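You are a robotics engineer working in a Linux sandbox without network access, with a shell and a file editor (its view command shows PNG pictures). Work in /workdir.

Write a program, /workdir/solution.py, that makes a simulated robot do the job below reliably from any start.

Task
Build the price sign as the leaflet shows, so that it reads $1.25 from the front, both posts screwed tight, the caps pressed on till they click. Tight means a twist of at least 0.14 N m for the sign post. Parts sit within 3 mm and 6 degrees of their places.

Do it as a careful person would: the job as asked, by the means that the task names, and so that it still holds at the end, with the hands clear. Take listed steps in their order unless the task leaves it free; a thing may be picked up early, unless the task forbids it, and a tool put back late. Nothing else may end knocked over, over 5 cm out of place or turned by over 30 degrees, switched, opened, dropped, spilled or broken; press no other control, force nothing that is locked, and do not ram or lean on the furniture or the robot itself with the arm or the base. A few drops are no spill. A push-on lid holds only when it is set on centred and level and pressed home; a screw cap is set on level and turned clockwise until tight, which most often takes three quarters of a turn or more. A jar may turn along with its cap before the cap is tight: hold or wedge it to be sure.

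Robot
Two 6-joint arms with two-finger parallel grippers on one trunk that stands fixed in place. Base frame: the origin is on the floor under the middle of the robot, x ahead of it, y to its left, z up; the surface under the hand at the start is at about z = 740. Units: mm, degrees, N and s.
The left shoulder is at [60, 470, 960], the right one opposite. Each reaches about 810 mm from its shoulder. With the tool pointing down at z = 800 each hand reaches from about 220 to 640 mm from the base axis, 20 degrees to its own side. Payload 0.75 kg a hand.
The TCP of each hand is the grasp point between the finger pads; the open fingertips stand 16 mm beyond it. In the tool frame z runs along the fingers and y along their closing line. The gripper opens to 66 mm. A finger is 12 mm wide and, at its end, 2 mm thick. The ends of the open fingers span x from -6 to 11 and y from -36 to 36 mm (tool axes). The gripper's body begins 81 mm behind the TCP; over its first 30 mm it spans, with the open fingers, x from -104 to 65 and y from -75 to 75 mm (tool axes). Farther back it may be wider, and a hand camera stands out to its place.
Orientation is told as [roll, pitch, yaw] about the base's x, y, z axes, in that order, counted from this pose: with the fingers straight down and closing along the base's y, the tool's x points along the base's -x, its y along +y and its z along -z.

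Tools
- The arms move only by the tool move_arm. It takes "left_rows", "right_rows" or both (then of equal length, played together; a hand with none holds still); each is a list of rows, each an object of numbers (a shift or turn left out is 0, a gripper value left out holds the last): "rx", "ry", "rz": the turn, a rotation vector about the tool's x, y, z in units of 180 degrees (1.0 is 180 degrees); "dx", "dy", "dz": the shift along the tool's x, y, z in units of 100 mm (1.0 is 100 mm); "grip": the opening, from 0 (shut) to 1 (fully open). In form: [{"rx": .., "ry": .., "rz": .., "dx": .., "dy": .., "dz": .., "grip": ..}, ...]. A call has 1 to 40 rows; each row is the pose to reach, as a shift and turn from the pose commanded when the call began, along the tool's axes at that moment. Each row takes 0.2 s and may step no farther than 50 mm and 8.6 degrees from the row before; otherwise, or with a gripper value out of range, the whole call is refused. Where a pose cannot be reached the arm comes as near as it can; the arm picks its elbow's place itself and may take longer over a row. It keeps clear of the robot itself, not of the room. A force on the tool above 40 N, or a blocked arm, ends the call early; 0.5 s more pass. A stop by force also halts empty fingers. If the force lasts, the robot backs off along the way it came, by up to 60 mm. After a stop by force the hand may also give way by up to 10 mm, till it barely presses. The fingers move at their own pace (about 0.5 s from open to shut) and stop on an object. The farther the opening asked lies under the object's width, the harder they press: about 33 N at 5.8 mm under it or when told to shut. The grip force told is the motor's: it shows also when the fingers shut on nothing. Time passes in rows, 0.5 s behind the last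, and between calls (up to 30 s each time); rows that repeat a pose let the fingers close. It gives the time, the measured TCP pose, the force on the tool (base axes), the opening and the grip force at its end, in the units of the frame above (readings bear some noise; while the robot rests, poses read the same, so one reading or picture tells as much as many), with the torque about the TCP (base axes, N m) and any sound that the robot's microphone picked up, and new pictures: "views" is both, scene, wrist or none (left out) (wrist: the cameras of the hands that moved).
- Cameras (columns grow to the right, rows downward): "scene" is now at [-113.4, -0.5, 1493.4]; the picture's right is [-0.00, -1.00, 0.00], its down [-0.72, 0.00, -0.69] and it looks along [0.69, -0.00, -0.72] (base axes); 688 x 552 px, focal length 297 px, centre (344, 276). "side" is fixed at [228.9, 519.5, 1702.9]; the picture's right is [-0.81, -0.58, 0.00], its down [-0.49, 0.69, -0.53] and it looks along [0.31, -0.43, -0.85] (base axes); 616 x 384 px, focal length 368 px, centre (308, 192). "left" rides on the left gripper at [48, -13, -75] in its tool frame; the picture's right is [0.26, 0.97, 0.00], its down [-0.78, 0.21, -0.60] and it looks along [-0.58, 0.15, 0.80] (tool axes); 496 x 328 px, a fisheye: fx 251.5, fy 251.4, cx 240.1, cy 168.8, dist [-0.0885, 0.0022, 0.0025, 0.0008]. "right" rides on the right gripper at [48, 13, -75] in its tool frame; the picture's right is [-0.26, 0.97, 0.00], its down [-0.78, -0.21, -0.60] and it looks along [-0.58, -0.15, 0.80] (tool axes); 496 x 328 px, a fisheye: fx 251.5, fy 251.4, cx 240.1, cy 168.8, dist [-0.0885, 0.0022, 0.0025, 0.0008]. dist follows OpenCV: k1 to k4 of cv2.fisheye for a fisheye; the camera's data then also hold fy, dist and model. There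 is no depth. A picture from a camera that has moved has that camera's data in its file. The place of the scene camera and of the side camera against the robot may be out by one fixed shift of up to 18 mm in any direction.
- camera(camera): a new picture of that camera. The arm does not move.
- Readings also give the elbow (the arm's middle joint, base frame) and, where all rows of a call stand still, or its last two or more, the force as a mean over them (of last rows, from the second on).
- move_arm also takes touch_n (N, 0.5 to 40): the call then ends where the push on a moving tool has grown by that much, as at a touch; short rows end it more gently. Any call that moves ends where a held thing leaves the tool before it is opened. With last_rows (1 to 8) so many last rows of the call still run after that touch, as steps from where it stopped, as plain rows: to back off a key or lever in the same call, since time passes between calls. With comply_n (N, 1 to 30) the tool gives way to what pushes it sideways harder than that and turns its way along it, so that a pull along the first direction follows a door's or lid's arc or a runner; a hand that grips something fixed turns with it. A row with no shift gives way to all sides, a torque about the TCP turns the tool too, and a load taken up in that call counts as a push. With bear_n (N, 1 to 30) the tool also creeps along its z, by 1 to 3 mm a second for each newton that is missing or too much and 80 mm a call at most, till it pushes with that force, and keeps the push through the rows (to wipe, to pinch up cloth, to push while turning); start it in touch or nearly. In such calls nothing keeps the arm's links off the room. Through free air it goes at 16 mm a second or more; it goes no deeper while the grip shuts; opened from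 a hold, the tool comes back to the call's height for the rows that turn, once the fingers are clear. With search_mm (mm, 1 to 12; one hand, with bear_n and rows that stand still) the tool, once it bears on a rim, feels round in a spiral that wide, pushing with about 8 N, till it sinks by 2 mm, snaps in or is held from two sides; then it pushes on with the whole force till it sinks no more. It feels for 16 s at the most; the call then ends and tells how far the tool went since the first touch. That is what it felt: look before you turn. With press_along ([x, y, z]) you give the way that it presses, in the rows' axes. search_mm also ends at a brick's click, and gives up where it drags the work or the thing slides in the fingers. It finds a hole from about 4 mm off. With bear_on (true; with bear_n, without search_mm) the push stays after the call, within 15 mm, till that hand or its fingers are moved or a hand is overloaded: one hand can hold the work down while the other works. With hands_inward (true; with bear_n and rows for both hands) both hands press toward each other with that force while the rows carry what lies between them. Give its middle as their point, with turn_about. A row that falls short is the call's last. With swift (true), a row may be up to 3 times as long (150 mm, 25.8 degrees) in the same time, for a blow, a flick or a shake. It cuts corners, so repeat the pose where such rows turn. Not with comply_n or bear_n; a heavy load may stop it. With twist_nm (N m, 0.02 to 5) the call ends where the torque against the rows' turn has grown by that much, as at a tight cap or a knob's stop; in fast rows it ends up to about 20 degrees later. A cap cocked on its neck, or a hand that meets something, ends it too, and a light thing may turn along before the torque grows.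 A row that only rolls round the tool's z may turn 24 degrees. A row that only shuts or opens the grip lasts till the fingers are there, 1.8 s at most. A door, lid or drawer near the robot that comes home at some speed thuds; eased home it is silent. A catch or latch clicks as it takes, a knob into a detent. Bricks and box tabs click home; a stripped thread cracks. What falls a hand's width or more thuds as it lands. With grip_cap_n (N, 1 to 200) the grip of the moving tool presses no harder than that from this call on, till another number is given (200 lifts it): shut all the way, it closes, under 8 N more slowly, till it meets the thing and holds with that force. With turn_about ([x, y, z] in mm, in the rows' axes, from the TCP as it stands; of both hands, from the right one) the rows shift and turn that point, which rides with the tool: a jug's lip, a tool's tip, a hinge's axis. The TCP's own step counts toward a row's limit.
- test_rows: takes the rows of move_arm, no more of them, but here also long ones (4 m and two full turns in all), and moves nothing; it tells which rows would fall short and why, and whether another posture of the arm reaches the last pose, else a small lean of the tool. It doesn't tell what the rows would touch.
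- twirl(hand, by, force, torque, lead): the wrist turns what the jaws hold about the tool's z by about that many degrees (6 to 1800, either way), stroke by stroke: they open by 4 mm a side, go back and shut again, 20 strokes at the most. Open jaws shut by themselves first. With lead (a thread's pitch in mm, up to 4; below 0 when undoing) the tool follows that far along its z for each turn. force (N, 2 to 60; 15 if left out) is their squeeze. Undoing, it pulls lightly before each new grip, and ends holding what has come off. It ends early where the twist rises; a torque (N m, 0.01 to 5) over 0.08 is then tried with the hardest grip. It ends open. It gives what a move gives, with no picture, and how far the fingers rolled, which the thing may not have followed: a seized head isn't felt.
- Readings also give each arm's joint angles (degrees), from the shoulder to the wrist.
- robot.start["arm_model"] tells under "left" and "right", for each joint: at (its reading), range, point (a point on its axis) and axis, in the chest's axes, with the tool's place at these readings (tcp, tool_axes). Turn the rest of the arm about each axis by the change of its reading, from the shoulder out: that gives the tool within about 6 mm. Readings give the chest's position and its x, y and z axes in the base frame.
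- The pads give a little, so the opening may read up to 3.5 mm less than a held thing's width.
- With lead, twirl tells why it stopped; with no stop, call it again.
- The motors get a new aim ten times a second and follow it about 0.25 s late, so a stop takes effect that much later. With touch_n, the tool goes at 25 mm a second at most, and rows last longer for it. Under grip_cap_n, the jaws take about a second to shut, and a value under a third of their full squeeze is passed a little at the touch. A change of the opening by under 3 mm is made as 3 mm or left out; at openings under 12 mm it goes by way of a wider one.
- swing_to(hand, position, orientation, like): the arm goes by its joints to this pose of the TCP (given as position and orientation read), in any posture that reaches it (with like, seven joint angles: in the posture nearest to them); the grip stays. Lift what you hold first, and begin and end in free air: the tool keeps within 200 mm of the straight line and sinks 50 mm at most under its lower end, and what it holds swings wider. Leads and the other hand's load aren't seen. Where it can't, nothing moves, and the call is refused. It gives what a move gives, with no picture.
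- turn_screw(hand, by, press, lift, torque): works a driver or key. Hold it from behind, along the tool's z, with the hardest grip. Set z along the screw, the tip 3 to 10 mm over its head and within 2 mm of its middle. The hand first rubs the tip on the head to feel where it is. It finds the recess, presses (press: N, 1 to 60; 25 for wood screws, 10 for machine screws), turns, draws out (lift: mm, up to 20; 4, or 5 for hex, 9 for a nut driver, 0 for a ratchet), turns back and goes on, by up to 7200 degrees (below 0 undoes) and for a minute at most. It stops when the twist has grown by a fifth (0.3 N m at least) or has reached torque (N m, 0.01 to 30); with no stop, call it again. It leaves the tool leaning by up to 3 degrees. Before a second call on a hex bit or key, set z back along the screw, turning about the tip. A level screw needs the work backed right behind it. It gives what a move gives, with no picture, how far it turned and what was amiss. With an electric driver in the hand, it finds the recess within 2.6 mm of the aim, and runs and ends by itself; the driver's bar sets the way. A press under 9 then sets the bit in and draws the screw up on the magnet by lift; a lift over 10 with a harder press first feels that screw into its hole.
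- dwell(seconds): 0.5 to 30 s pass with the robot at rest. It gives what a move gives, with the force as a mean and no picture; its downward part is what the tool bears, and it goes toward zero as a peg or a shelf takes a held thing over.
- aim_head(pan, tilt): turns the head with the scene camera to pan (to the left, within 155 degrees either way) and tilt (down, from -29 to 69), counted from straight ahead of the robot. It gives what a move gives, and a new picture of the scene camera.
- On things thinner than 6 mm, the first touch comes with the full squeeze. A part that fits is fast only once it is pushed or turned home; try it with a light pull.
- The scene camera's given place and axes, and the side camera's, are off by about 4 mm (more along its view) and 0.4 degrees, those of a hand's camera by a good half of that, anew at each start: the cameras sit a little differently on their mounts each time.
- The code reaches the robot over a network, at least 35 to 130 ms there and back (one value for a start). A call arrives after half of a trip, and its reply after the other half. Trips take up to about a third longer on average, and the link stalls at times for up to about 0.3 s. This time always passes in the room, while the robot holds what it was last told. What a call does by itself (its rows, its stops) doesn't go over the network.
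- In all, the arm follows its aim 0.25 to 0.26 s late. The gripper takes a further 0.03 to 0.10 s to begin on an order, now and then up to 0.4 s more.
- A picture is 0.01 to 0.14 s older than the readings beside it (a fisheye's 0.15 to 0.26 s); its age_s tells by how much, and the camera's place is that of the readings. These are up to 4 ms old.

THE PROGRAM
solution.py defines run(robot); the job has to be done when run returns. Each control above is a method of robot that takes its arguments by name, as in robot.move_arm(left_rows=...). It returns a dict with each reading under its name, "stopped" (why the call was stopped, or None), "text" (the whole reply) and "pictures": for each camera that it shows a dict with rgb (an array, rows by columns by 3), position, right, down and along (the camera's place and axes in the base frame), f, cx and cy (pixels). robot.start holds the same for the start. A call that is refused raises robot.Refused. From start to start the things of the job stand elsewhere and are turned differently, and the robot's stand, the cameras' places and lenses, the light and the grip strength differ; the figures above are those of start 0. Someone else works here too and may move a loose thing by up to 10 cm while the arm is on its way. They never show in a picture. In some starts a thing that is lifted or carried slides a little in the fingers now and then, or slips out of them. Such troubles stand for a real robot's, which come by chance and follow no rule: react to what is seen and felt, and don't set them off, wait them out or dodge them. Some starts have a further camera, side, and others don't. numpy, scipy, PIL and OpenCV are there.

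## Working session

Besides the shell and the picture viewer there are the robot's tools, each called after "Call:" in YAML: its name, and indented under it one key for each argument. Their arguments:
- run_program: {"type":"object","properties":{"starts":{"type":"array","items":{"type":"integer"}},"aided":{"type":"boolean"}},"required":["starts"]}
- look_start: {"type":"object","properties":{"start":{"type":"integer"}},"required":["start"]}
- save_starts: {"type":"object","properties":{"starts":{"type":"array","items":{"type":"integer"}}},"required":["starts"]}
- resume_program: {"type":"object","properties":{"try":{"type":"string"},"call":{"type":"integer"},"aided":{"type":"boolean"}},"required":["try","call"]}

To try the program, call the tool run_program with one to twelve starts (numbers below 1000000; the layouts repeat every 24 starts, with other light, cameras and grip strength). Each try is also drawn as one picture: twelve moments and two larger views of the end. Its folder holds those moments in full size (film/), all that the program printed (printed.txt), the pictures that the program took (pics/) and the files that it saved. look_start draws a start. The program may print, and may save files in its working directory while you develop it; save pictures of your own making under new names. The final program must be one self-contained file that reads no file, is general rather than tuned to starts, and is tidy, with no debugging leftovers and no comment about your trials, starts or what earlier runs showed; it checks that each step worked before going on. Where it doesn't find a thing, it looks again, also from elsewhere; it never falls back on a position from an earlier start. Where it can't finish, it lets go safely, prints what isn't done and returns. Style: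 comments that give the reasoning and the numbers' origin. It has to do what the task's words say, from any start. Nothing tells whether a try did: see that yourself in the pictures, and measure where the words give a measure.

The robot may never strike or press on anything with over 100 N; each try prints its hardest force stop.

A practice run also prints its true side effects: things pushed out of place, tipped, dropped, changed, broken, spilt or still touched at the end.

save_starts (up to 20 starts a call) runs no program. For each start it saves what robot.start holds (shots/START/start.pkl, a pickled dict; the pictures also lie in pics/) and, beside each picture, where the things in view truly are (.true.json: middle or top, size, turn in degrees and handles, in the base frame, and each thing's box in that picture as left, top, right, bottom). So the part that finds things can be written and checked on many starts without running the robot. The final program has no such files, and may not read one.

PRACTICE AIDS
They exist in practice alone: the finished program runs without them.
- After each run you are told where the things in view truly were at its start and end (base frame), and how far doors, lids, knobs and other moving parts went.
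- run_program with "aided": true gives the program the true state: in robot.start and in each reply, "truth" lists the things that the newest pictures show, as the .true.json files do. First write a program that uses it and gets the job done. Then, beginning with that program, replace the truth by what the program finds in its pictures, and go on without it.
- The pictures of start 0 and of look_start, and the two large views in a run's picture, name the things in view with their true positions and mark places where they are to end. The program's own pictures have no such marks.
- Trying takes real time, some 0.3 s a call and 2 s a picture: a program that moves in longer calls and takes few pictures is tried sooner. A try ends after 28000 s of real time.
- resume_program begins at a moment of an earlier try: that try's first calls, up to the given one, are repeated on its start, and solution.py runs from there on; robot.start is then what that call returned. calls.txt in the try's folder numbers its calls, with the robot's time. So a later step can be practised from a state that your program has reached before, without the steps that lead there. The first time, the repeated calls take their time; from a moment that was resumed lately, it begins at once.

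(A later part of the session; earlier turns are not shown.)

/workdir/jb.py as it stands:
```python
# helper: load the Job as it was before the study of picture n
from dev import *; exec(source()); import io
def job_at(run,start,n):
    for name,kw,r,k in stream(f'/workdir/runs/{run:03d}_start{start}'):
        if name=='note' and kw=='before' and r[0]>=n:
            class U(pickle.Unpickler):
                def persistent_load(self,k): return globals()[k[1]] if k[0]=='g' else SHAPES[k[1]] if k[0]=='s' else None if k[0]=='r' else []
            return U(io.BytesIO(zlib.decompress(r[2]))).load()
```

Call:
run_program:
  starts: [132,133,134,135,136,137,138,139,140,141,142,143]

```text
start 132: the program ran to its end; ended at 1376 s after 897 calls; force stops 0; side effects: none; picture: runs/025_start132/film.png
truly, at the start (base frame, mm): sign base middle [457.0, 70.0, 755.0], turned 177.0 degrees; tile rail middle [419.0, -272.0, 750.0], turned -64.0 degrees; five tile middle [588.0, -162.0, 780.0], turned -90.0 degrees; dollar tile middle [588.0, -266.0, 780.0], turned -90.0 degrees; point tile middle [588.0, -318.0, 780.0], turned -90.0 degrees; two tile middle [653.0, -188.0, 812.0], turned -90.0 degrees; one tile middle [653.0, -292.0, 812.0], turned -90.0 degrees; grooved rail middle [534.0, -259.0, 751.0], turned -86.0 degrees; red header card middle [660.0, 320.0, 786.0], turned -90.0 degrees; white foot card middle [616.0, 320.0, 767.0], turned -90.0 degrees; sign post middle [394.0, 259.0, 813.0], turned 57.0 degrees; sign post middle [559.0, 235.0, 813.0], turned 89.0 degrees; post cap middle [379.0, 376.0, 751.0], turned 83.0 degrees; post cap middle [463.0, 457.0, 751.0], turned 114.0 degrees; divider middle [513.0, -635.0, 773.0],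 turned 0.0 degrees; divider middle [513.0, -595.0, 773.0], turned 0.0 degrees
truly, at the end (base frame, mm): sign base middle [340.0, 117.0, 755.0], turned -24.0 degrees; tile rail middle [342.0, 123.0, 806.0], turned 156.0 degrees; five tile middle [410.0, 92.0, 838.0], turned -24.0 degrees; dollar tile middle [275.0, 152.0, 838.0], turned -24.0 degrees; point tile middle [342.0, 122.0, 838.0], turned -24.0 degrees; two tile middle [372.0, 109.0, 838.0], turned -24.0 degrees; one tile middle [312.0, 136.0, 838.0], turned -24.0 degrees; grooved rail middle [343.0, 123.0, 880.0], turned 156.0 degrees; red header card middle [342.0, 122.0, 921.0], turned -24.0 degrees; white foot card middle [326.0, 87.0, 768.0], turned -24.0 degrees; sign post middle [445.0, 78.0, 829.0], turned -171.0 degrees; sign post middle [241.0, 169.0, 829.0], turned -144.0 degrees; post cap middle [445.0, 78.0, 903.0], turned 59.0 degrees; post cap middle [241.0, 169.0, 903.0], turned 60.0 degrees; divider middle [513.0, -515.0, 773.0], turned 0.0 degrees; divider middle [513.0, -555.0, 773.0], turned 0.0 degrees
the header card: a straight move is out of reach
The sign is built and reads $1.25

start 133: the program ran to its end; ended at 817 s after 447 calls; force stops 1, the hardest at 40 N; side effects: none; picture: runs/025_start133/film.png
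truly, at the start (base frame, mm): sign base middle [410.0, 70.0, 755.0], turned 80.0 degrees; tile rail middle [385.0, -264.0, 750.0], turned 73.0 degrees; five tile middle [588.0, -162.0, 780.0], turned -90.0 degrees; dollar tile middle [588.0, -266.0, 780.0], turned -90.0 degrees; point tile middle [588.0, -318.0, 780.0], turned -90.0 degrees; two tile middle [653.0, -188.0, 812.0], turned -90.0 degrees; one tile middle [653.0, -292.0, 812.0], turned -90.0 degrees; grooved rail middle [472.0, -224.0, 751.0], turned -94.0 degrees; red header card middle [660.0, 320.0, 786.0], turned -90.0 degrees; white foot card middle [616.0, 320.0, 767.0], turned -90.0 degrees; sign post middle [396.0, 251.0, 813.0], turned 71.0 degrees; sign post middle [552.0, 290.0, 813.0], turned 85.0 degrees; post cap middle [360.0, 302.0, 751.0], turned 114.0 degrees; post cap middle [583.0, 342.0, 751.0], turned 124.0 degrees; three tile middle [588.0, -214.0, 780.0], turned -90.0 degrees; seven tile middle [653.0, -240.0, 812.0], turned -90.0 degrees
truly, at the end (base frame, mm): sign base middle [347.0, 116.0, 755.0], turned -17.0 degrees; tile rail middle [385.0, -264.0, 750.0], turned 73.0 degrees; five tile middle [588.0, -162.0, 780.0], turned -90.0 degrees; dollar tile middle [588.0, -266.0, 780.0], turned -90.0 degrees; point tile middle [588.0, -318.0, 780.0], turned -90.0 degrees; two tile middle [653.0, -188.0, 812.0], turned -90.0 degrees; one tile middle [653.0, -292.0, 812.0], turned -90.0 degrees; grooved rail middle [472.0, -224.0, 751.0], turned -94.0 degrees; red header card middle [660.0, 320.0, 786.0], turned -90.0 degrees; white foot card middle [616.0, 320.0, 767.0], turned -90.0 degrees; sign post middle [456.0, 89.0, 829.0], turned 178.0 degrees; sign post middle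 [336.0, 536.0, 750.0], turned 156.0 degrees; post cap middle [360.0, 302.0, 751.0], turned 114.0 degrees; post cap middle [583.0, 342.0, 751.0], turned 124.0 degrees; divider middle [513.0, -515.0, 773.0], turned 0.0 degrees; divider middle [513.0, -555.0, 773.0], turned 0.0 degrees
screwing on the left post: the post has slipped out
screwing on the left post: the post is not found
screwing on the left post: the post is not found
screwing on the left post: the post is not found
screwing on the left post: the post is not found
screwing on the left post: the post is not found
Not done: screwing on the left post, tightening the right post, tightening the left post, the tile rail, bringing the grooved rail within reach, the tile '$', the tile '1', the tile '.', the tile '2', the tile '5', the grooved rail, the right cap, the left cap, the header card, setting the header upright, the foot card, a last look at the header

start 134: the program ran to its end; ended at 1210 s after 741 calls; force stops 0; side effects: none; picture: runs/025_start134/film.png
truly, at the start (base frame, mm): sign base middle [511.0, 88.0, 755.0], turned -9.0 degrees; tile rail middle [284.0, -102.0, 750.0], turned 95.0 degrees; five tile middle [588.0, -112.0, 780.0], turned -90.0 degrees; dollar tile middle [588.0, -216.0, 780.0], turned -90.0 degrees; point tile middle [588.0, -268.0, 780.0], turned -90.0 degrees; two tile middle [653.0, -138.0, 812.0], turned -90.0 degrees; one tile middle [653.0, -242.0, 812.0], turned -90.0 degrees; grooved rail middle [410.0, -192.0, 751.0], turned 66.0 degrees; red header card middle [660.0, 370.0, 786.0], turned -90.0 degrees; white foot card middle [616.0, 370.0, 767.0], turned -90.0 degrees; sign post middle [394.0, 253.0, 813.0], turned 88.0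 degrees; sign post middle [463.0, 279.0, 813.0], turned 101.0 degrees; post cap middle [402.0, 379.0, 751.0], turned 94.0 degrees; post cap middle [388.0, 463.0, 751.0], turned -23.0 degrees; divider middle [513.0, -585.0, 773.0], turned 0.0 degrees; divider middle [513.0, -545.0, 773.0], turned 0.0 degrees
truly, at the end (base frame, mm): sign base middle [348.0, 107.0, 755.0], turned -10.0 degrees; tile rail middle [349.0, 114.0, 806.0], turned 170.0 degrees; five tile middle [421.0, 101.0, 838.0], turned -10.0 degrees; dollar tile middle [276.0, 127.0, 838.0], turned -10.0 degrees; point tile middle [349.0, 114.0, 838.0], turned -10.0 degrees; two tile middle [381.0, 108.0, 838.0], turned -10.0 degrees; one tile middle [317.0, 120.0, 838.0], turned -10.0 degrees; grooved rail middle [349.0, 115.0, 880.0], turned 170.0 degrees; red header card middle [349.0, 114.0, 921.0], turned -10.0 degrees; white foot card middle [342.0, 76.0, 767.0], turned -10.0 degrees; sign post middle [459.0, 94.0, 829.0], turned -153.0 degrees; sign post middle [239.0, 135.0, 829.0], turned -131.0 degrees; post cap middle [459.0, 94.0, 903.0], turned 54.0 degrees; post cap middle [239.0, 135.0, 903.0], turned -93.0 degrees; divider middle [513.0, -465.0, 773.0], turned 0.0 degrees; divider middle [513.0, -505.0, 773.0], turned 0.0 degrees
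The sign is built and reads $1.25

start 135: the program ran to its end; ended at 1288 s after 821 calls; force stops 0; side effects: none; picture: runs/025_start135/film.png
truly, at the start (base frame, mm): sign base middle [480.0, 81.0, 755.0], turned 142.0 degrees; tile rail middle [360.0, -223.0, 750.0], turned -29.0 degrees; five tile middle [588.0, -162.0, 780.0], turned -90.0 degrees; dollar tile middle [588.0, -266.0, 780.0], turned -90.0 degrees; point tile middle [588.0, -318.0, 780.0], turned -90.0 degrees; two tile middle [653.0, -188.0, 812.0], turned -90.0 degrees; one tile middle [653.0, -292.0, 812.0], turned -90.0 degrees; grooved rail middle [537.0, -186.0, 751.0], turned -94.0 degrees; red header card middle [660.0, 320.0, 786.0], turned -90.0 degrees; white foot card middle [616.0, 320.0, 767.0], turned -90.0 degrees; sign post middle [425.0, 255.0, 813.0], turned 88.0 degrees; sign post middle [494.0, 252.0, 813.0], turned 91.0 degrees; post cap middle [515.0, 421.0, 751.0], turned -140.0 degrees; post cap middle [360.0, 520.0, 751.0], turned 138.0 degrees; three tile middle [588.0, -214.0, 780.0], turned -90.0 degrees; seven tile middle [653.0, -240.0, 812.0], turned -90.0 degrees
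truly, at the end (base frame, mm): sign base middle [350.0, 122.0, 755.0], turned -14.0 degrees; tile rail middle [351.0, 129.0, 806.0], turned 166.0 degrees; five tile middle [423.0, 111.0, 838.0], turned -14.0 degrees; dollar tile middle [279.0, 146.0, 838.0], turned -14.0 degrees; point tile middle [351.0, 129.0, 838.0], turned -14.0 degrees; two tile middle [383.0, 121.0, 838.0], turned -14.0 degrees; one tile middle [320.0, 136.0, 838.0], turned -13.0 degrees; grooved rail middle [352.0, 129.0, 880.0], turned -14.0 degrees; red header card middle [353.0, 129.0, 921.0], turned -14.0 degrees; white foot card middle [343.0, 90.0, 767.0], turned -14.0 degrees; sign post middle [461.0, 103.0, 829.0], turned -117.0 degrees; sign post middle [243.0, 156.0, 829.0], turned -140.0 degrees; post cap middle [461.0, 103.0, 903.0], turned 177.0 degrees; post cap middle [243.0, 156.0, 903.0], turned 94.0 degrees; divider middle [513.0, -515.0, 773.0], turned 0.0 degrees; divider middle [513.0, -555.0, 773.0], turned 0.0 degrees
The sign is built and reads $1.25

start 136: the program ran to its end; ended at 1408 s after 869 calls; force stops 0; side effects: none; picture: runs/025_start136/film.png
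truly, at the start (base frame, mm): sign base middle [398.0, 155.0, 755.0], turned 176.0 degrees; tile rail middle [448.0, -61.0, 750.0], turned 73.0 degrees; five tile middle [588.0, -162.0, 780.0], turned -90.0 degrees; dollar tile middle [588.0, -266.0, 780.0], turned -90.0 degrees; point tile middle [588.0, -318.0, 780.0], turned -90.0 degrees; two tile middle [653.0, -188.0, 812.0], turned -90.0 degrees; one tile middle [653.0, -292.0, 812.0], turned -90.0 degrees; grooved rail middle [515.0, -337.0, 751.0], turned 110.0 degrees; red header card middle [660.0, 320.0, 786.0], turned -90.0 degrees; white foot card middle [616.0, 320.0, 767.0], turned -90.0 degrees; sign post middle [422.0, 246.0, 813.0], turned 125.0 degrees; sign post middle [480.0, 342.0, 813.0], turned 86.0 degrees; post cap middle [580.0, 426.0, 751.0], turned -134.0 degrees; post cap middle [504.0, 472.0, 751.0], turned 71.0 degrees; three tile middle [588.0, -214.0, 780.0], turned -90.0 degrees; seven tile middle [653.0, -240.0, 812.0], turned -90.0 degrees
truly, at the end (base frame, mm): sign base middle [346.0, 129.0, 755.0], turned -23.0 degrees; tile rail middle [348.0, 136.0, 806.0], turned -22.0 degrees; five tile middle [417.0, 108.0, 838.0], turned -22.0 degrees; dollar tile middle [280.0, 164.0, 838.0], turned -22.0 degrees; point tile middle [348.0, 136.0, 838.0], turned -22.0 degrees; two tile middle [379.0, 124.0, 838.0], turned -22.0 degrees; one tile middle [318.0, 149.0, 838.0], turned -22.0 degrees; grooved rail middle [349.0, 136.0, 880.0], turned -23.0 degrees; red header card middle [350.0, 137.0, 921.0], turned -22.0 degrees; white foot card middle [333.0, 99.0, 767.0], turned -23.0 degrees; sign post middle [452.0, 93.0, 829.0], turned -28.0 degrees; sign post middle [246.0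, 179.0, 829.0], turned -149.0 degrees; post cap middle [245.0, 179.0, 903.0], turned -164.0 degrees; post cap middle [452.0, 93.0, 903.0], turned 49.0 degrees; divider middle [513.0, -515.0, 773.0], turned 0.0 degrees; divider middle [513.0, -555.0, 773.0], turned 0.0 degrees
The sign is built and reads $1.25

start 137: the program ran to its end; ended at 1290 s after 816 calls; force stops 0; side effects: none; picture: runs/025_start137/film.png
truly, at the start (base frame, mm): sign base middle [465.0, 43.0, 755.0], turned -77.0 degrees; tile rail middle [525.0, -290.0, 750.0], turned -79.0 degrees; five tile middle [588.0, -162.0, 780.0], turned -90.0 degrees; dollar tile middle [588.0, -266.0, 780.0], turned -90.0 degrees; point tile middle [588.0, -318.0, 780.0], turned -90.0 degrees; two tile middle [653.0, -188.0, 812.0], turned -90.0 degrees; one tile middle [653.0, -292.0, 812.0], turned -90.0 degrees; grooved rail middle [383.0, -227.0, 751.0], turned -57.0 degrees; red header card middle [660.0, 320.0, 786.0], turned -90.0 degrees; white foot card middle [616.0, 320.0, 767.0], turned -90.0 degrees; sign post middle [544.0, 294.0, 813.0], turned 121.0 degrees; sign post middle [538.0, 225.0, 813.0], turned 111.0 degrees; post cap middle [416.0, 313.0, 751.0], turned -178.0 degrees; post cap middle [505.0, 379.0, 751.0], turned -143.0 degrees; three tile middle [588.0, -214.0, 780.0], turned -90.0 degrees; seven tile middle [653.0, -240.0, 812.0], turned -90.0 degrees
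truly, at the end (base frame, mm): sign base middle [351.0, 117.0, 755.0], turned -33.0 degrees; tile rail middle [355.0, 123.0, 806.0], turned 148.0 degrees; five tile middle [417.0, 83.0, 838.0], turned -32.0 degrees; dollar tile middle [292.0, 162.0, 838.0], turned -33.0 degrees; point tile middle [355.0, 123.0, 838.0], turned -32.0 degrees; two tile middle [382.0, 105.0, 838.0], turned -33.0 degrees; one tile middle [326.0, 141.0, 838.0], turned -32.0 degrees; grooved rail middle [355.0, 124.0, 880.0], turned 147.0 degrees; red header card middle [356.0, 124.0, 921.0], turned -33.0 degrees; white foot card middle [334.0, 90.0, 767.0], turned -33.0 degrees; sign post middle [261.0, 184.0, 829.0], turned -101.0 degrees; sign post middle [450.0, 63.0, 829.0], turned 132.0 degrees; post cap middle [450.0, 63.0, 903.0], turned 28.0 degrees; post cap middle [261.0, 184.0, 903.0], turned 154.0 degrees; divider middle [513.0, -515.0, 773.0], turned 0.0 degrees; divider middle [513.0, -555.0, 773.0], turned 0.0 degrees
bringing the grooved rail within reach: the right arm was stopped: stopped in row 13 (right hand): the held thing left the tool; the commanded pose is now the measured one
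The sign is built and reads $1.25

start 138: the program ran to its end; ended at 1735 s after 1135 calls; force stops 0; side effects: none; picture: runs/025_start138/film.png
truly, at the start (base frame, mm): sign base middle [592.0, 65.0, 755.0], turned 113.0 degrees; tile rail middle [485.0, -279.0, 750.0], turned -76.0 degrees; five tile middle [588.0, -162.0, 780.0], turned -90.0 degrees; dollar tile middle [588.0, -266.0, 780.0], turned -90.0 degrees; point tile middle [588.0, -318.0, 780.0], turned -90.0 degrees; two tile middle [653.0, -188.0, 812.0], turned -90.0 degrees; one tile middle [653.0, -292.0, 812.0], turned -90.0 degrees; grooved rail middle [346.0, -134.0, 751.0], turned -106.0 degrees; red header card middle [660.0, 320.0, 786.0], turned -90.0 degrees; white foot card middle [616.0, 320.0, 767.0], turned -90.0 degrees; sign post middle [404.0, 183.0, 813.0], turned 123.0 degrees; sign post middle [417.0, 272.0, 813.0], turned 119.0 degrees; post cap middle [451.0, 353.0, 751.0], turned 106.0 degrees; post cap middle [394.0, 483.0, 751.0], turned -130.0 degrees; divider middle [513.0, -635.0, 773.0], turned 0.0 degrees; divider middle [513.0, -595.0, 773.0], turned 0.0 degrees
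truly, at the end (base frame, mm): sign base middle [350.0, 116.0, 755.0], turned -29.0 degrees; tile rail middle [353.0, 123.0, 806.0], turned 151.0 degrees; five tile middle [417.0, 88.0, 838.0], turned -29.0 degrees; dollar tile middle [288.0, 158.0, 838.0], turned -29.0 degrees; point tile middle [353.0, 123.0, 838.0], turned -29.0 degrees; two tile middle [381.0, 107.0, 838.0], turned -29.0 degrees; one tile middle [323.0, 139.0, 838.0], turned -29.0 degrees; grooved rail middle [354.0, 123.0, 880.0], turned 151.0 degrees; red header card middle [354.0, 123.0, 921.0], turned -29.0 degrees; white foot card middle [334.0, 88.0, 767.0], turned -29.0 degrees; sign post middle [255.0, 177.0, 829.0], turned -74.0 degrees; sign post middle [452.0, 69.0, 829.0], turned -103.0 degrees; post cap middle [452.0, 69.0, 903.0], turned 108.0 degrees; post cap middle [255.0, 177.0, 903.0], turned 172.0 degrees; divider middle [513.0, -515.0, 773.0], turned 0.0 degrees; divider middle [513.0, -555.0, 773.0], turned 0.0 degrees
bringing the base within reach: the base is not where it was
bringing the base within reach: the base is not where it was
The sign is built and reads $1.25

start 139: the program ran to its end; ended at 1340 s after 860 calls; force stops 1, the hardest at 40 N; side effects: none; picture: runs/025_start139/film.png
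truly, at the start (base frame, mm): sign base middle [423.0, 99.0, 755.0], turned 164.0 degrees; tile rail middle [585.0, -61.0, 750.0], turned -8.0 degrees; five tile middle [588.0, -162.0, 780.0], turned -90.0 degrees; dollar tile middle [588.0, -266.0, 780.0], turned -90.0 degrees; point tile middle [588.0, -318.0, 780.0], turned -90.0 degrees; two tile middle [653.0, -188.0, 812.0], turned -90.0 degrees; one tile middle [653.0, -292.0, 812.0], turned -90.0 degrees; grooved rail middle [408.0, -171.0, 751.0], turned -91.0 degrees; red header card middle [660.0, 320.0, 786.0], turned -90.0 degrees; white foot card middle [616.0, 320.0, 767.0], turned -90.0 degrees; sign post middle [389.0, 253.0, 813.0], turned 80.0 degrees; sign post middle [380.0, 313.0, 813.0], turned 114.0 degrees; post cap middle [575.0, 319.0, 751.0], turned 66.0 degrees; post cap middle [600.0, 494.0, 751.0], turned 10.0 degrees; divider middle [513.0, -635.0, 773.0], turned 0.0 degrees; divider middle [513.0, -595.0, 773.0], turned 0.0 degrees
truly, at the end (base frame, mm): sign base middle [349.0, 125.0, 755.0], turned -29.0 degrees; tile rail middle [352.0, 131.0, 806.0], turned 152.0 degrees; five tile middle [417.0, 96.0, 838.0], turned -28.0 degrees; dollar tile middle [287.0, 166.0, 838.0], turned -28.0 degrees; point tile middle [352.0, 131.0, 838.0], turned -28.0 degrees; two tile middle [381.0, 116.0, 838.0], turned -28.0 degrees; one tile middle [323.0, 147.0, 838.0], turned -28.0 degrees; grooved rail middle [352.0, 132.0, 880.0], turned 151.0 degrees; red header card middle [353.0, 132.0, 921.0], turned -28.0 degrees; white foot card middle [333.0, 97.0, 767.0], turned -29.0 degrees; sign post middle [451.0, 78.0, 829.0], turned 109.0 degrees; sign post middle [254.0, 185.0,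 829.0], turned -148.0 degrees; post cap middle [451.0, 78.0, 903.0], turned 38.0 degrees; post cap middle [254.0, 185.0, 903.0], turned -48.0 degrees; divider middle [513.0, -515.0, 773.0], turned 0.0 degrees; divider middle [513.0, -555.0, 773.0], turned 0.0 degrees
The sign is built and reads $1.25

start 140: the program ran to its end; ended at 1185 s after 772 calls; force stops 0; side effects: none; picture: runs/025_start140/film.png
truly, at the start (base frame, mm): sign base middle [407.0, 86.0, 755.0], turned 29.0 degrees; tile rail middle [357.0, -244.0, 750.0], turned 53.0 degrees; five tile middle [588.0, -162.0, 780.0], turned -90.0 degrees; dollar tile middle [588.0, -266.0, 780.0], turned -90.0 degrees; point tile middle [588.0, -318.0, 780.0], turned -90.0 degrees; two tile middle [653.0, -188.0, 812.0], turned -90.0 degrees; one tile middle [653.0, -292.0, 812.0], turned -90.0 degrees; grooved rail middle [504.0, -179.0, 751.0], turned -82.0 degrees; red header card middle [660.0, 320.0, 786.0], turned -90.0 degrees; white foot card middle [616.0, 320.0, 767.0], turned -90.0 degrees; sign post middle [511.0, 228.0, 813.0], turned 103.0 degrees; sign post middle [409.0, 233.0, 813.0], turned 74.0 degrees; post cap middle [427.0, 284.0, 751.0], turned 107.0 degrees; post cap middle [496.0, 302.0, 751.0], turned 127.0 degrees; three tile middle [588.0, -214.0, 780.0], turned -90.0 degrees; seven tile middle [653.0, -240.0, 812.0], turned -90.0 degrees
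truly, at the end (base frame, mm): sign base middle [352.0, 119.0, 755.0], turned -23.0 degrees; tile rail middle [354.0, 125.0, 806.0], turned -23.0 degrees; five tile middle [422.0, 96.0, 838.0], turned -23.0 degrees; dollar tile middle [287.0, 154.0, 838.0], turned -23.0 degrees; point tile middle [355.0, 125.0, 838.0], turned -23.0 degrees; two tile middle [384.0, 112.0, 838.0], turned -24.0 degrees; one tile middle [324.0, 138.0, 838.0], turned -23.0 degrees; grooved rail middle [355.0, 125.0, 880.0], turned 157.0 degrees; red header card middle [355.0, 124.0, 921.0], turned -23.0 degrees; white foot card middle [339.0, 89.0, 767.0], turned -23.0 degrees; sign post middle [252.0, 170.0, 829.0], turned -125.0 degrees; sign post middle [458.0, 81.0, 829.0], turned -105.0 degrees; post cap middle [458.0, 81.0, 903.0], turned -37.0 degrees; post cap middle [252.0, 170.0, 903.0], turned 103.0 degrees; divider middle [513.0, -515.0, 773.0], turned 0.0 degrees; divider middle [513.0, -555.0, 773.0], turned 0.0 degrees
the tile rail: the tile rail is not where it was
The sign is built and reads $1.25

start 141: the program ran to its end; ended at 1278 s after 866 calls; force stops 0; side effects: none; picture: runs/025_start141/film.png
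truly, at the start (base frame, mm): sign base middle [460.0, 68.0, 755.0], turned -128.0 degrees; tile rail middle [466.0, -277.0, 750.0], turned -94.0 degrees; five tile middle [588.0, -162.0, 780.0], turned -90.0 degrees; dollar tile middle [588.0, -266.0, 780.0], turned -90.0 degrees; point tile middle [588.0, -318.0, 780.0], turned -90.0 degrees; two tile middle [653.0, -188.0, 812.0], turned -90.0 degrees; one tile middle [653.0, -292.0, 812.0], turned -90.0 degrees; grooved rail middle [534.0, -256.0, 751.0], turned -94.0 degrees; red header card middle [660.0, 320.0, 786.0], turned -90.0 degrees; white foot card middle [616.0, 320.0, 767.0], turned -90.0 degrees; sign post middle [444.0, 263.0, 813.0], turned 87.0 degrees; sign post middle [512.0, 345.0, 813.0], turned 72.0 degrees; post cap middle [336.0, 231.0, 751.0], turned 86.0 degrees; post cap middle [392.0, 514.0, 751.0], turned 115.0 degrees; three tile middle [588.0, -214.0, 780.0], turned -90.0 degrees; seven tile middle [653.0, -240.0, 812.0], turned -90.0 degrees
truly, at the end (base frame, mm): sign base middle [337.0, 123.0, 755.0], turned -35.0 degrees; tile rail middle [340.0, 129.0, 806.0], turned 145.0 degrees; five tile middle [400.0, 86.0, 838.0], turned -35.0 degrees; dollar tile middle [280.0, 172.0, 838.0], turned -35.0 degrees; point tile middle [340.0, 129.0, 838.0], turned -35.0 degrees; two tile middle [366.0, 110.0, 838.0], turned -35.0 degrees; one tile middle [313.0, 148.0, 838.0], turned -35.0 degrees; grooved rail middle [341.0, 129.0, 880.0], turned 145.0 degrees; red header card middle [341.0, 130.0, 921.0], turned -35.0 degrees; white foot card middle [317.0, 97.0, 767.0], turned -35.0 degrees; sign post middle [432.0, 64.0, 829.0], turned 84.0 degrees; sign post middle [250.0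, 194.0, 829.0], turned -179.0 degrees; post cap middle [432.0, 64.0, 903.0], turned -10.0 degrees; post cap middle [250.0, 194.0, 903.0], turned 79.0 degrees; divider middle [513.0, -515.0, 773.0], turned 0.0 degrees; divider middle [513.0, -555.0, 773.0], turned 0.0 degrees
bringing the base within reach: the base is not where it was
The sign is built and reads $1.25

start 142: the program ran to its end; ended at 1361 s after 818 calls; force stops 0; side effects: none; picture: runs/025_start142/film.png
truly, at the start (base frame, mm): sign base middle [467.0, 43.0, 755.0], turned 18.0 degrees; tile rail middle [369.0, -224.0, 750.0], turned 98.0 degrees; five tile middle [588.0, -162.0, 780.0], turned -90.0 degrees; dollar tile middle [588.0, -266.0, 780.0], turned -90.0 degrees; point tile middle [588.0, -318.0, 780.0], turned -90.0 degrees; two tile middle [653.0, -188.0, 812.0], turned -90.0 degrees; one tile middle [653.0, -292.0, 812.0], turned -90.0 degrees; grooved rail middle [484.0, -284.0, 751.0], turned 99.0 degrees; red header card middle [660.0, 320.0, 786.0], turned -90.0 degrees; white foot card middle [616.0, 320.0, 767.0], turned -90.0 degrees; sign post middle [583.0, 227.0, 813.0], turned 51.0 degrees; sign post middle [406.0, 259.0, 813.0], turned 97.0 degrees; post cap middle [571.0, 373.0, 751.0], turned 104.0 degrees; post cap middle [455.0, 431.0, 751.0], turned 56.0 degrees; divider middle [513.0, -635.0, 773.0], turned 0.0 degrees; divider middle [513.0, -595.0, 773.0], turned 0.0 degrees
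truly, at the end (base frame, mm): sign base middle [345.0, 121.0, 755.0], turned -22.0 degrees; tile rail middle [347.0, 127.0, 806.0], turned -22.0 degrees; five tile middle [416.0, 99.0, 838.0], turned -22.0 degrees; dollar tile middle [279.0, 155.0, 838.0], turned -22.0 degrees; point tile middle [347.0, 127.0, 838.0], turned -22.0 degrees; two tile middle [378.0, 115.0, 838.0], turned -22.0 degrees; one tile middle [317.0, 140.0, 838.0], turned -22.0 degrees; grooved rail middle [348.0, 127.0, 880.0], turned -22.0 degrees; red header card middle [348.0, 126.0, 921.0], turned -22.0 degrees; white foot card middle [333.0, 91.0, 767.0], turned -22.0 degrees; sign post middle [244.0, 170.0, 829.0], turned 83.0 degrees; sign post middle [452.0, 86.0, 829.0], turned -115.0 degrees; post cap middle [244.0, 170.0, 903.0], turned 58.0 degrees; post cap middle [452.0, 86.0, 903.0], turned 40.0 degrees; divider middle [513.0, -515.0, 773.0], turned 0.0 degrees; divider middle [513.0, -555.0, 773.0], turned 0.0 degrees
the right cap: the cap is not where it was
The sign is built and reads $1.25

start 143: the program ran to its end; ended at 1148 s after 745 calls; force stops 0; side effects: none; picture: runs/025_start143/film.png
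truly, at the start (base frame, mm): sign base middle [379.0, 70.0, 755.0], turned -51.0 degrees; tile rail middle [684.0, -351.0, 750.0], turned 7.0 degrees; five tile middle [588.0, -112.0, 780.0], turned -90.0 degrees; dollar tile middle [588.0, -216.0, 780.0], turned -90.0 degrees; point tile middle [588.0, -268.0, 780.0], turned -90.0 degrees; two tile middle [653.0, -138.0, 812.0], turned -90.0 degrees; one tile middle [653.0, -242.0, 812.0], turned -90.0 degrees; grooved rail middle [539.0, -145.0, 751.0], turned 85.0 degrees; red header card middle [660.0, 370.0, 786.0], turned -90.0 degrees; white foot card middle [616.0, 370.0, 767.0], turned -90.0 degrees; sign post middle [483.0, 288.0, 813.0], turned 113.0 degrees; sign post middle [353.0, 301.0, 813.0], turned 59.0 degrees; post cap middle [449.0, 452.0, 751.0], turned 33.0 degrees; post cap middle [577.0, 503.0, 751.0], turned -69.0 degrees; divider middle [513.0, -585.0, 773.0], turned 0.0 degrees; divider middle [513.0, -545.0, 773.0], turned 0.0 degrees
truly, at the end (base frame, mm): sign base middle [338.0, 133.0, 755.0], turned -30.0 degrees; tile rail middle [341.0, 139.0, 806.0], turned 150.0 degrees; five tile middle [405.0, 103.0, 838.0], turned -30.0 degrees; dollar tile middle [276.0, 175.0, 838.0], turned -29.0 degrees; point tile middle [341.0, 139.0, 838.0], turned -30.0 degrees; two tile middle [369.0, 123.0, 838.0], turned -30.0 degrees; one tile middle [312.0, 155.0, 838.0], turned -30.0 degrees; grooved rail middle [342.0, 139.0, 880.0], turned 150.0 degrees; red header card middle [342.0, 138.0, 921.0], turned -30.0 degrees; white foot card middle [322.0, 104.0, 767.0], turned -30.0 degrees; sign post middle [244.0, 194.0, 829.0], turned -114.0 degrees; sign post middle [439.0, 84.0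, 829.0], turned -170.0 degrees; post cap middle [439.0, 84.0, 903.0], turned 2.0 degrees; post cap middle [244.0, 194.0, 903.0], turned -160.0 degrees; divider middle [513.0, -465.0, 773.0], turned 0.0 degrees; divider middle [513.0, -505.0, 773.0], turned 0.0 degrees
The sign is built and reads $1.25
```

View /workdir/runs/025_start133/film.png

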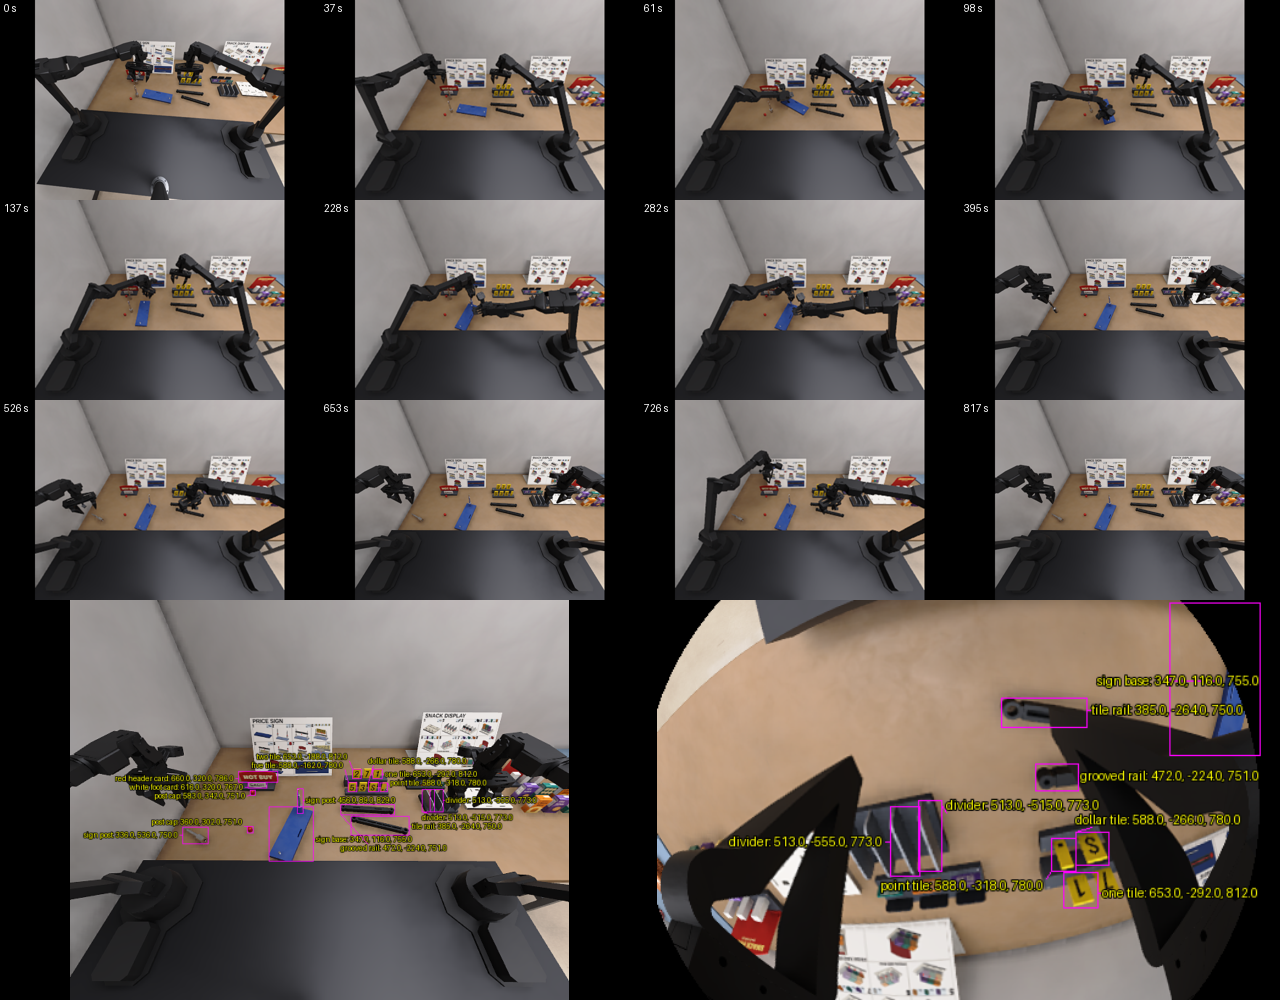

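```bash
cd /workdir; head -c 600 runs/025_start133/calls.txt; echo; grep -n -i "stop\|heard\|thud" runs/025_start133/calls.txt | cut -c1-220 | head -20; ls runs/025_start133/pics | wc -l;  ls runs/025_start133/film
```

```text
1 1.6 s swing_to
2 1.9 s camera
3 3.9 s swing_to
4 4.0 s camera
5 5.3 s aim_head
6 5.4 s camera
7 19.2 s move_arm
8 20.3 s dwell
9 20.4 s camera
10 23.5 s move_arm
11 24.6 s dwell
12 24.7 s camera
13 28.2 s move_arm
14 29.3 s dwell
15 29.4 s camera
16 31.4 s move_arm
17 32.5 s dwell
18 32.6 s camera
19 35.8 s move_arm
20 36.9 s dwell
21 37.0 s camera
22 43.5 s move_arm
23 44.6 s dwell
24 44.7 s camera
25 47.0 s move_arm
26 48.1 s dwell
27 48.2 s camera
28 49.5 s move_arm
29 51.3 s move_arm
30 52.5 s move_arm
31 54.1 s move_arm
32 55.8 s move_arm
33 57.4 s move_arm
34 59.0 s move_arm
35 60.6 s 
254
00_0s.png
01_37s.png
02_61s.png
03_98s.png
04_137s.png
05_228s.png
06_282s.png
07_395s.png
08_526s.png
09_653s.png
10_726s.png
11_817s.png
```

```bash
cd /workdir && awk '$2>315 && $2<425' runs/025_start133/calls.txt | tr '\n' ';' | cut -c1-3000; echo; ls runs/025_start133/pics | tr '\n' ' ' | cut -c1-3000; cat runs/025_start133/pics/$(ls runs/025_start133/pics | grep json | sed -n 60p)
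```

```text
188 316.9 s move_arm;189 317.9 s move_arm;190 319.2 s move_arm;191 320.2 s move_arm;192 321.0 s swing_to;193 321.8 s move_arm;194 323.0 s move_arm;195 325.3 s move_arm;196 330.9 s move_arm;197 331.9 s dwell;198 332.1 s camera;199 334.1 s move_arm;200 335.2 s dwell;201 335.3 s camera;202 338.6 s move_arm;203 339.6 s move_arm;204 340.6 s move_arm;205 341.8 s move_arm;206 343.6 s move_arm;207 344.7 s dwell;208 344.8 s camera;209 349.8 s move_arm;210 355.7 s move_arm;211 381.5 s move_arm;212 383.5 s move_arm;213 384.6 s dwell;214 384.8 s camera;215 384.9 s camera;216 390.6 s move_arm;217 395.3 s move_arm;218 395.4 s camera;219 399.8 s move_arm;220 400.9 s dwell;221 401.0 s camera;222 404.0 s move_arm;223 405.1 s dwell;224 405.2 s camera;225 409.0 s move_arm;226 410.0 s dwell;227 410.1 s camera;228 415.0 s move_arm;229 416.1 s dwell;230 416.2 s camera;231 420.3 s move_arm;232 421.4 s dwell;233 421.4 s camera;

000_left.json 000_left.png 000_right.json 000_right.png 000_scene.json 000_scene.png 000_side.json 000_side.png 002_left.json 002_left.png 004_right.json 004_right.png 005_scene.json 005_scene.png 006_scene.json 006_scene.png 010_left.json 010_left.png 014_right.json 014_right.png 017_left.json 017_left.png 021_right.json 021_right.png 025_right.json 025_right.png 029_left.json 029_left.png 032_left.json 032_left.png 051_left.json 051_left.png 055_left.json 055_left.png 058_left.json 058_left.png 087_left.json 087_left.png 091_left.json 091_left.png 094_left.json 094_left.png 112_left.json 112_left.png 115_left.json 115_left.png 119_left.json 119_left.png 135_left.json 135_left.png 138_left.json 138_left.png 142_left.json 142_left.png 150_left.json 150_left.png 155_left.json 155_left.png 156_right.json 156_right.png 159_left.json 159_left.png 160_right.json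 160_right.png 164_left.json 164_left.png 165_right.json 165_right.png 173_left.json 173_left.png 174_right.json 174_right.png 184_left.json 184_left.png 186_right.json 186_right.png 196_left.json 196_left.png 197_right.json 197_right.png 207_left.json 207_left.png 208_right.json 208_right.png 217_left.json 217_left.png 218_right.json 218_right.png 230_left.json 230_left.png 234_left.json 234_left.png 241_left.json 241_left.png 249_left.json 249_left.png 250_right.json 250_right.png 253_scene.json 253_scene.png 256_left.json 256_left.png 259_left.json 259_left.png 262_left.json 262_left.png 265_right.json 265_right.png 269_right.json 269_right.png 272_left.json 272_left.png 275_left.json 275_left.png 278_left.json 278_left.png 281_right.json 281_right.png 285_right.json 285_right.png 288_left.json 288_left.png 291_left.json 291_left.png 294_right.json 294_right.png 296_left.json 296_left.png 297_right.json 297_right.png 301_scene.json 301_scene.png 304_left.json 304_left.png 307_left.json 307_left.png 312_right.json 312_right.png 315_left.json 315_left.png 318_right.json 318_right.png 321_right.json 321_right.png 324_left.json 324_left.png 327_left.json 327_left.png 331_left.json 331_left.png 334_left.json 334_left.png 337_right.json 337_right.png 340_left.json 340_left.png 343_left.json 343_left.png 345_left.json 345_left.png 346_right.json 346_right.png 350_scene.json 350_scene.png 353_left.json 353_left.png 356_left.json 356_left.png 359_left.json 359_left.png 362_right.json 362_right.png 367_left.json 367_left.png 370_right.json 370_right.png 373_left.json 373_left.png 377_left.json 377_left.png 382_right.json 382_right.png 385_right.json 385_right.png 388_right.json 388_right.png 391_left.json 391_left.png 394_right.json 394_right.png 396_left.json 396_left.png 397_right.json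 397_right.png 400_scene.json 400_scene.png 403_right.json 403_right.png 406_right.json 406_right.png 409_left.json 409_left.png 412_left.json 412_left.png 416_right.json 416_right.png 421_left.json 421_left.png 424_right.json 424_right.png 427_left.json 427_left.png 430_right.json 430_right.png 433_left.json 433_left.
{"position": [432.2, -254.7, 1069.1], "right": [-0.6924, 0.7215, -0.0011], "down": [0.5746, 0.5523, 0.6039], "along": [0.4363, 0.4176, -0.797], "f": 251.5, "cx": 240.1, "cy": 168.8, "fy": 251.4, "dist": [-0.0885, 0.0022, 0.0025, 0.0008], "model": "fisheye", "age_s": 0.2}
```

View /workdir/runs/025_start133/film/07_395s.png

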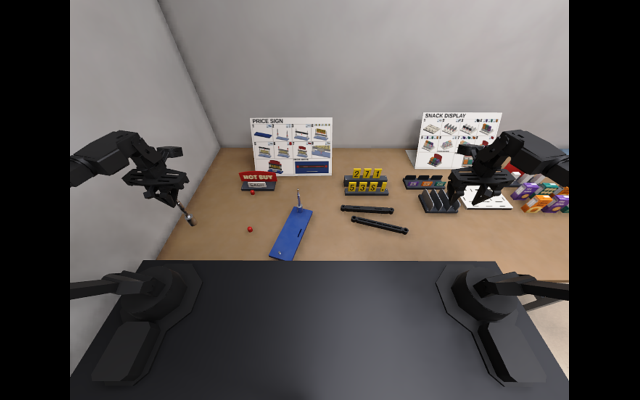

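```bash
cd /workdir && cat tile.py | head -20; P=runs/025_start133/pics; python tile.py v/a.png 3 1 180 $P/230_left.png $P/234_left.png $P/241_left.png $P/249_left.png $P/250_right.png $P/256_left.png; for n in 230_left 234_left 241_left 249_left 256_left; do cut -c1-130 $P/$n.json; echo; done; cat t92.py
```

```text
import sys, cv2, numpy as np
# usage: tile.py out cols scale rot files...
out, cols, sc, rot = sys.argv[1], int(sys.argv[2]), float(sys.argv[3]), int(sys.argv[4])
ims=[]
for f in sys.argv[5:]:
    im=cv2.imread(f)
    if rot: im=im[::-1,::-1].copy()
    im=cv2.resize(im,None,fx=sc,fy=sc,interpolation=cv2.INTER_CUBIC if sc>1 else cv2.INTER_AREA)
    cv2.putText(im,f.split('/')[-1][:-4],(3,14),0,0.5,(0,255,0),1)
    ims.append(im)
H=max(i.shape[0] for i in ims);W=max(i.shape[1] for i in ims)
ims=[cv2.copyMakeBorder(i,0,H-i.shape[0],0,W-i.shape[1],0) for i in ims]
while len(ims)%cols: ims.append(np.zeros_like(ims[0]))
cv2.imwrite(out,np.vstack([np.hstack(ims[i:i+cols]) for i in range(0,len(ims),cols)]))
{"position": [502.4, 300.5, 1010.6], "right": [0.1885, 0.9817, -0.026], "down": [0.7691, -0.1311, 0.6256], "along": [0.6106, -0.13

{"position": [502.5, 300.9, 983.7], "right": [0.1929, 0.9809, -0.0241], "down": [0.769, -0.1359, 0.6247], "along": [0.6095, -0.139

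{"position": [502.2, 300.5, 927.5], "right": [0.1907, 0.9814, -0.0229], "down": [0.7678, -0.1346, 0.6263], "along": [0.6116, -0.13

{"position": [254.9, 104.3, 1022.4], "right": [-0.9177, -0.3967, 0.0215], "down": [-0.3169, 0.7637, 0.5625], "along": [-0.2397, 0.

{"position": [220.8, 333.4, 1062.6], "right": [0.9439, 0.3302, 0.0012], "down": [0.2583, -0.7403, 0.6207], "along": [0.2058, -0.58

# replays pictures of held parts: python t92.py run start n n ...
from jb import *
def replay(run,start,ns):
    pics={}
    for name,kw,r,k in stream(f'/workdir/runs/{run:03d}_start{start}'):
        if name=='camera' and k in ns: pics[k]=r['pictures']
        if name=='note' and kw=='before' and r[0] in ns:
            class U(pickle.Unpickler):
                def persistent_load(self,k): return globals()[k[1]] if k[0]=='g' else SHAPES[k[1]] if k[0]=='s' else None if k[0]=='r' else []
            J=U(io.BytesIO(zlib.decompress(r[2]))).load(); a=J.arms[r[1]]
            v=View(pic(pics[r[0]][r[1]])); mask_fingers(v,a.camera.place,a.opening)
            yield r[0],J,a,v
        if k>max(ns)+2: break
if __name__=='__main__':
  for n,J,a,v in replay(int(sys.argv[1]),sys.argv[2],[int(x) for x in sys.argv[3:]]):
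    held=[x.held for x in J.arms.values() if x.held]
    old=[h.place.copy() for h in held]; t=time.process_time(); out=J.study(v,a.camera)
    for h,o in zip(held,old): print(n,a.hand,h.kind,'%.2f'%out[h].share if h in out else None,gap(o,h.place),'%.1fs'%(time.process_time()-t))
```

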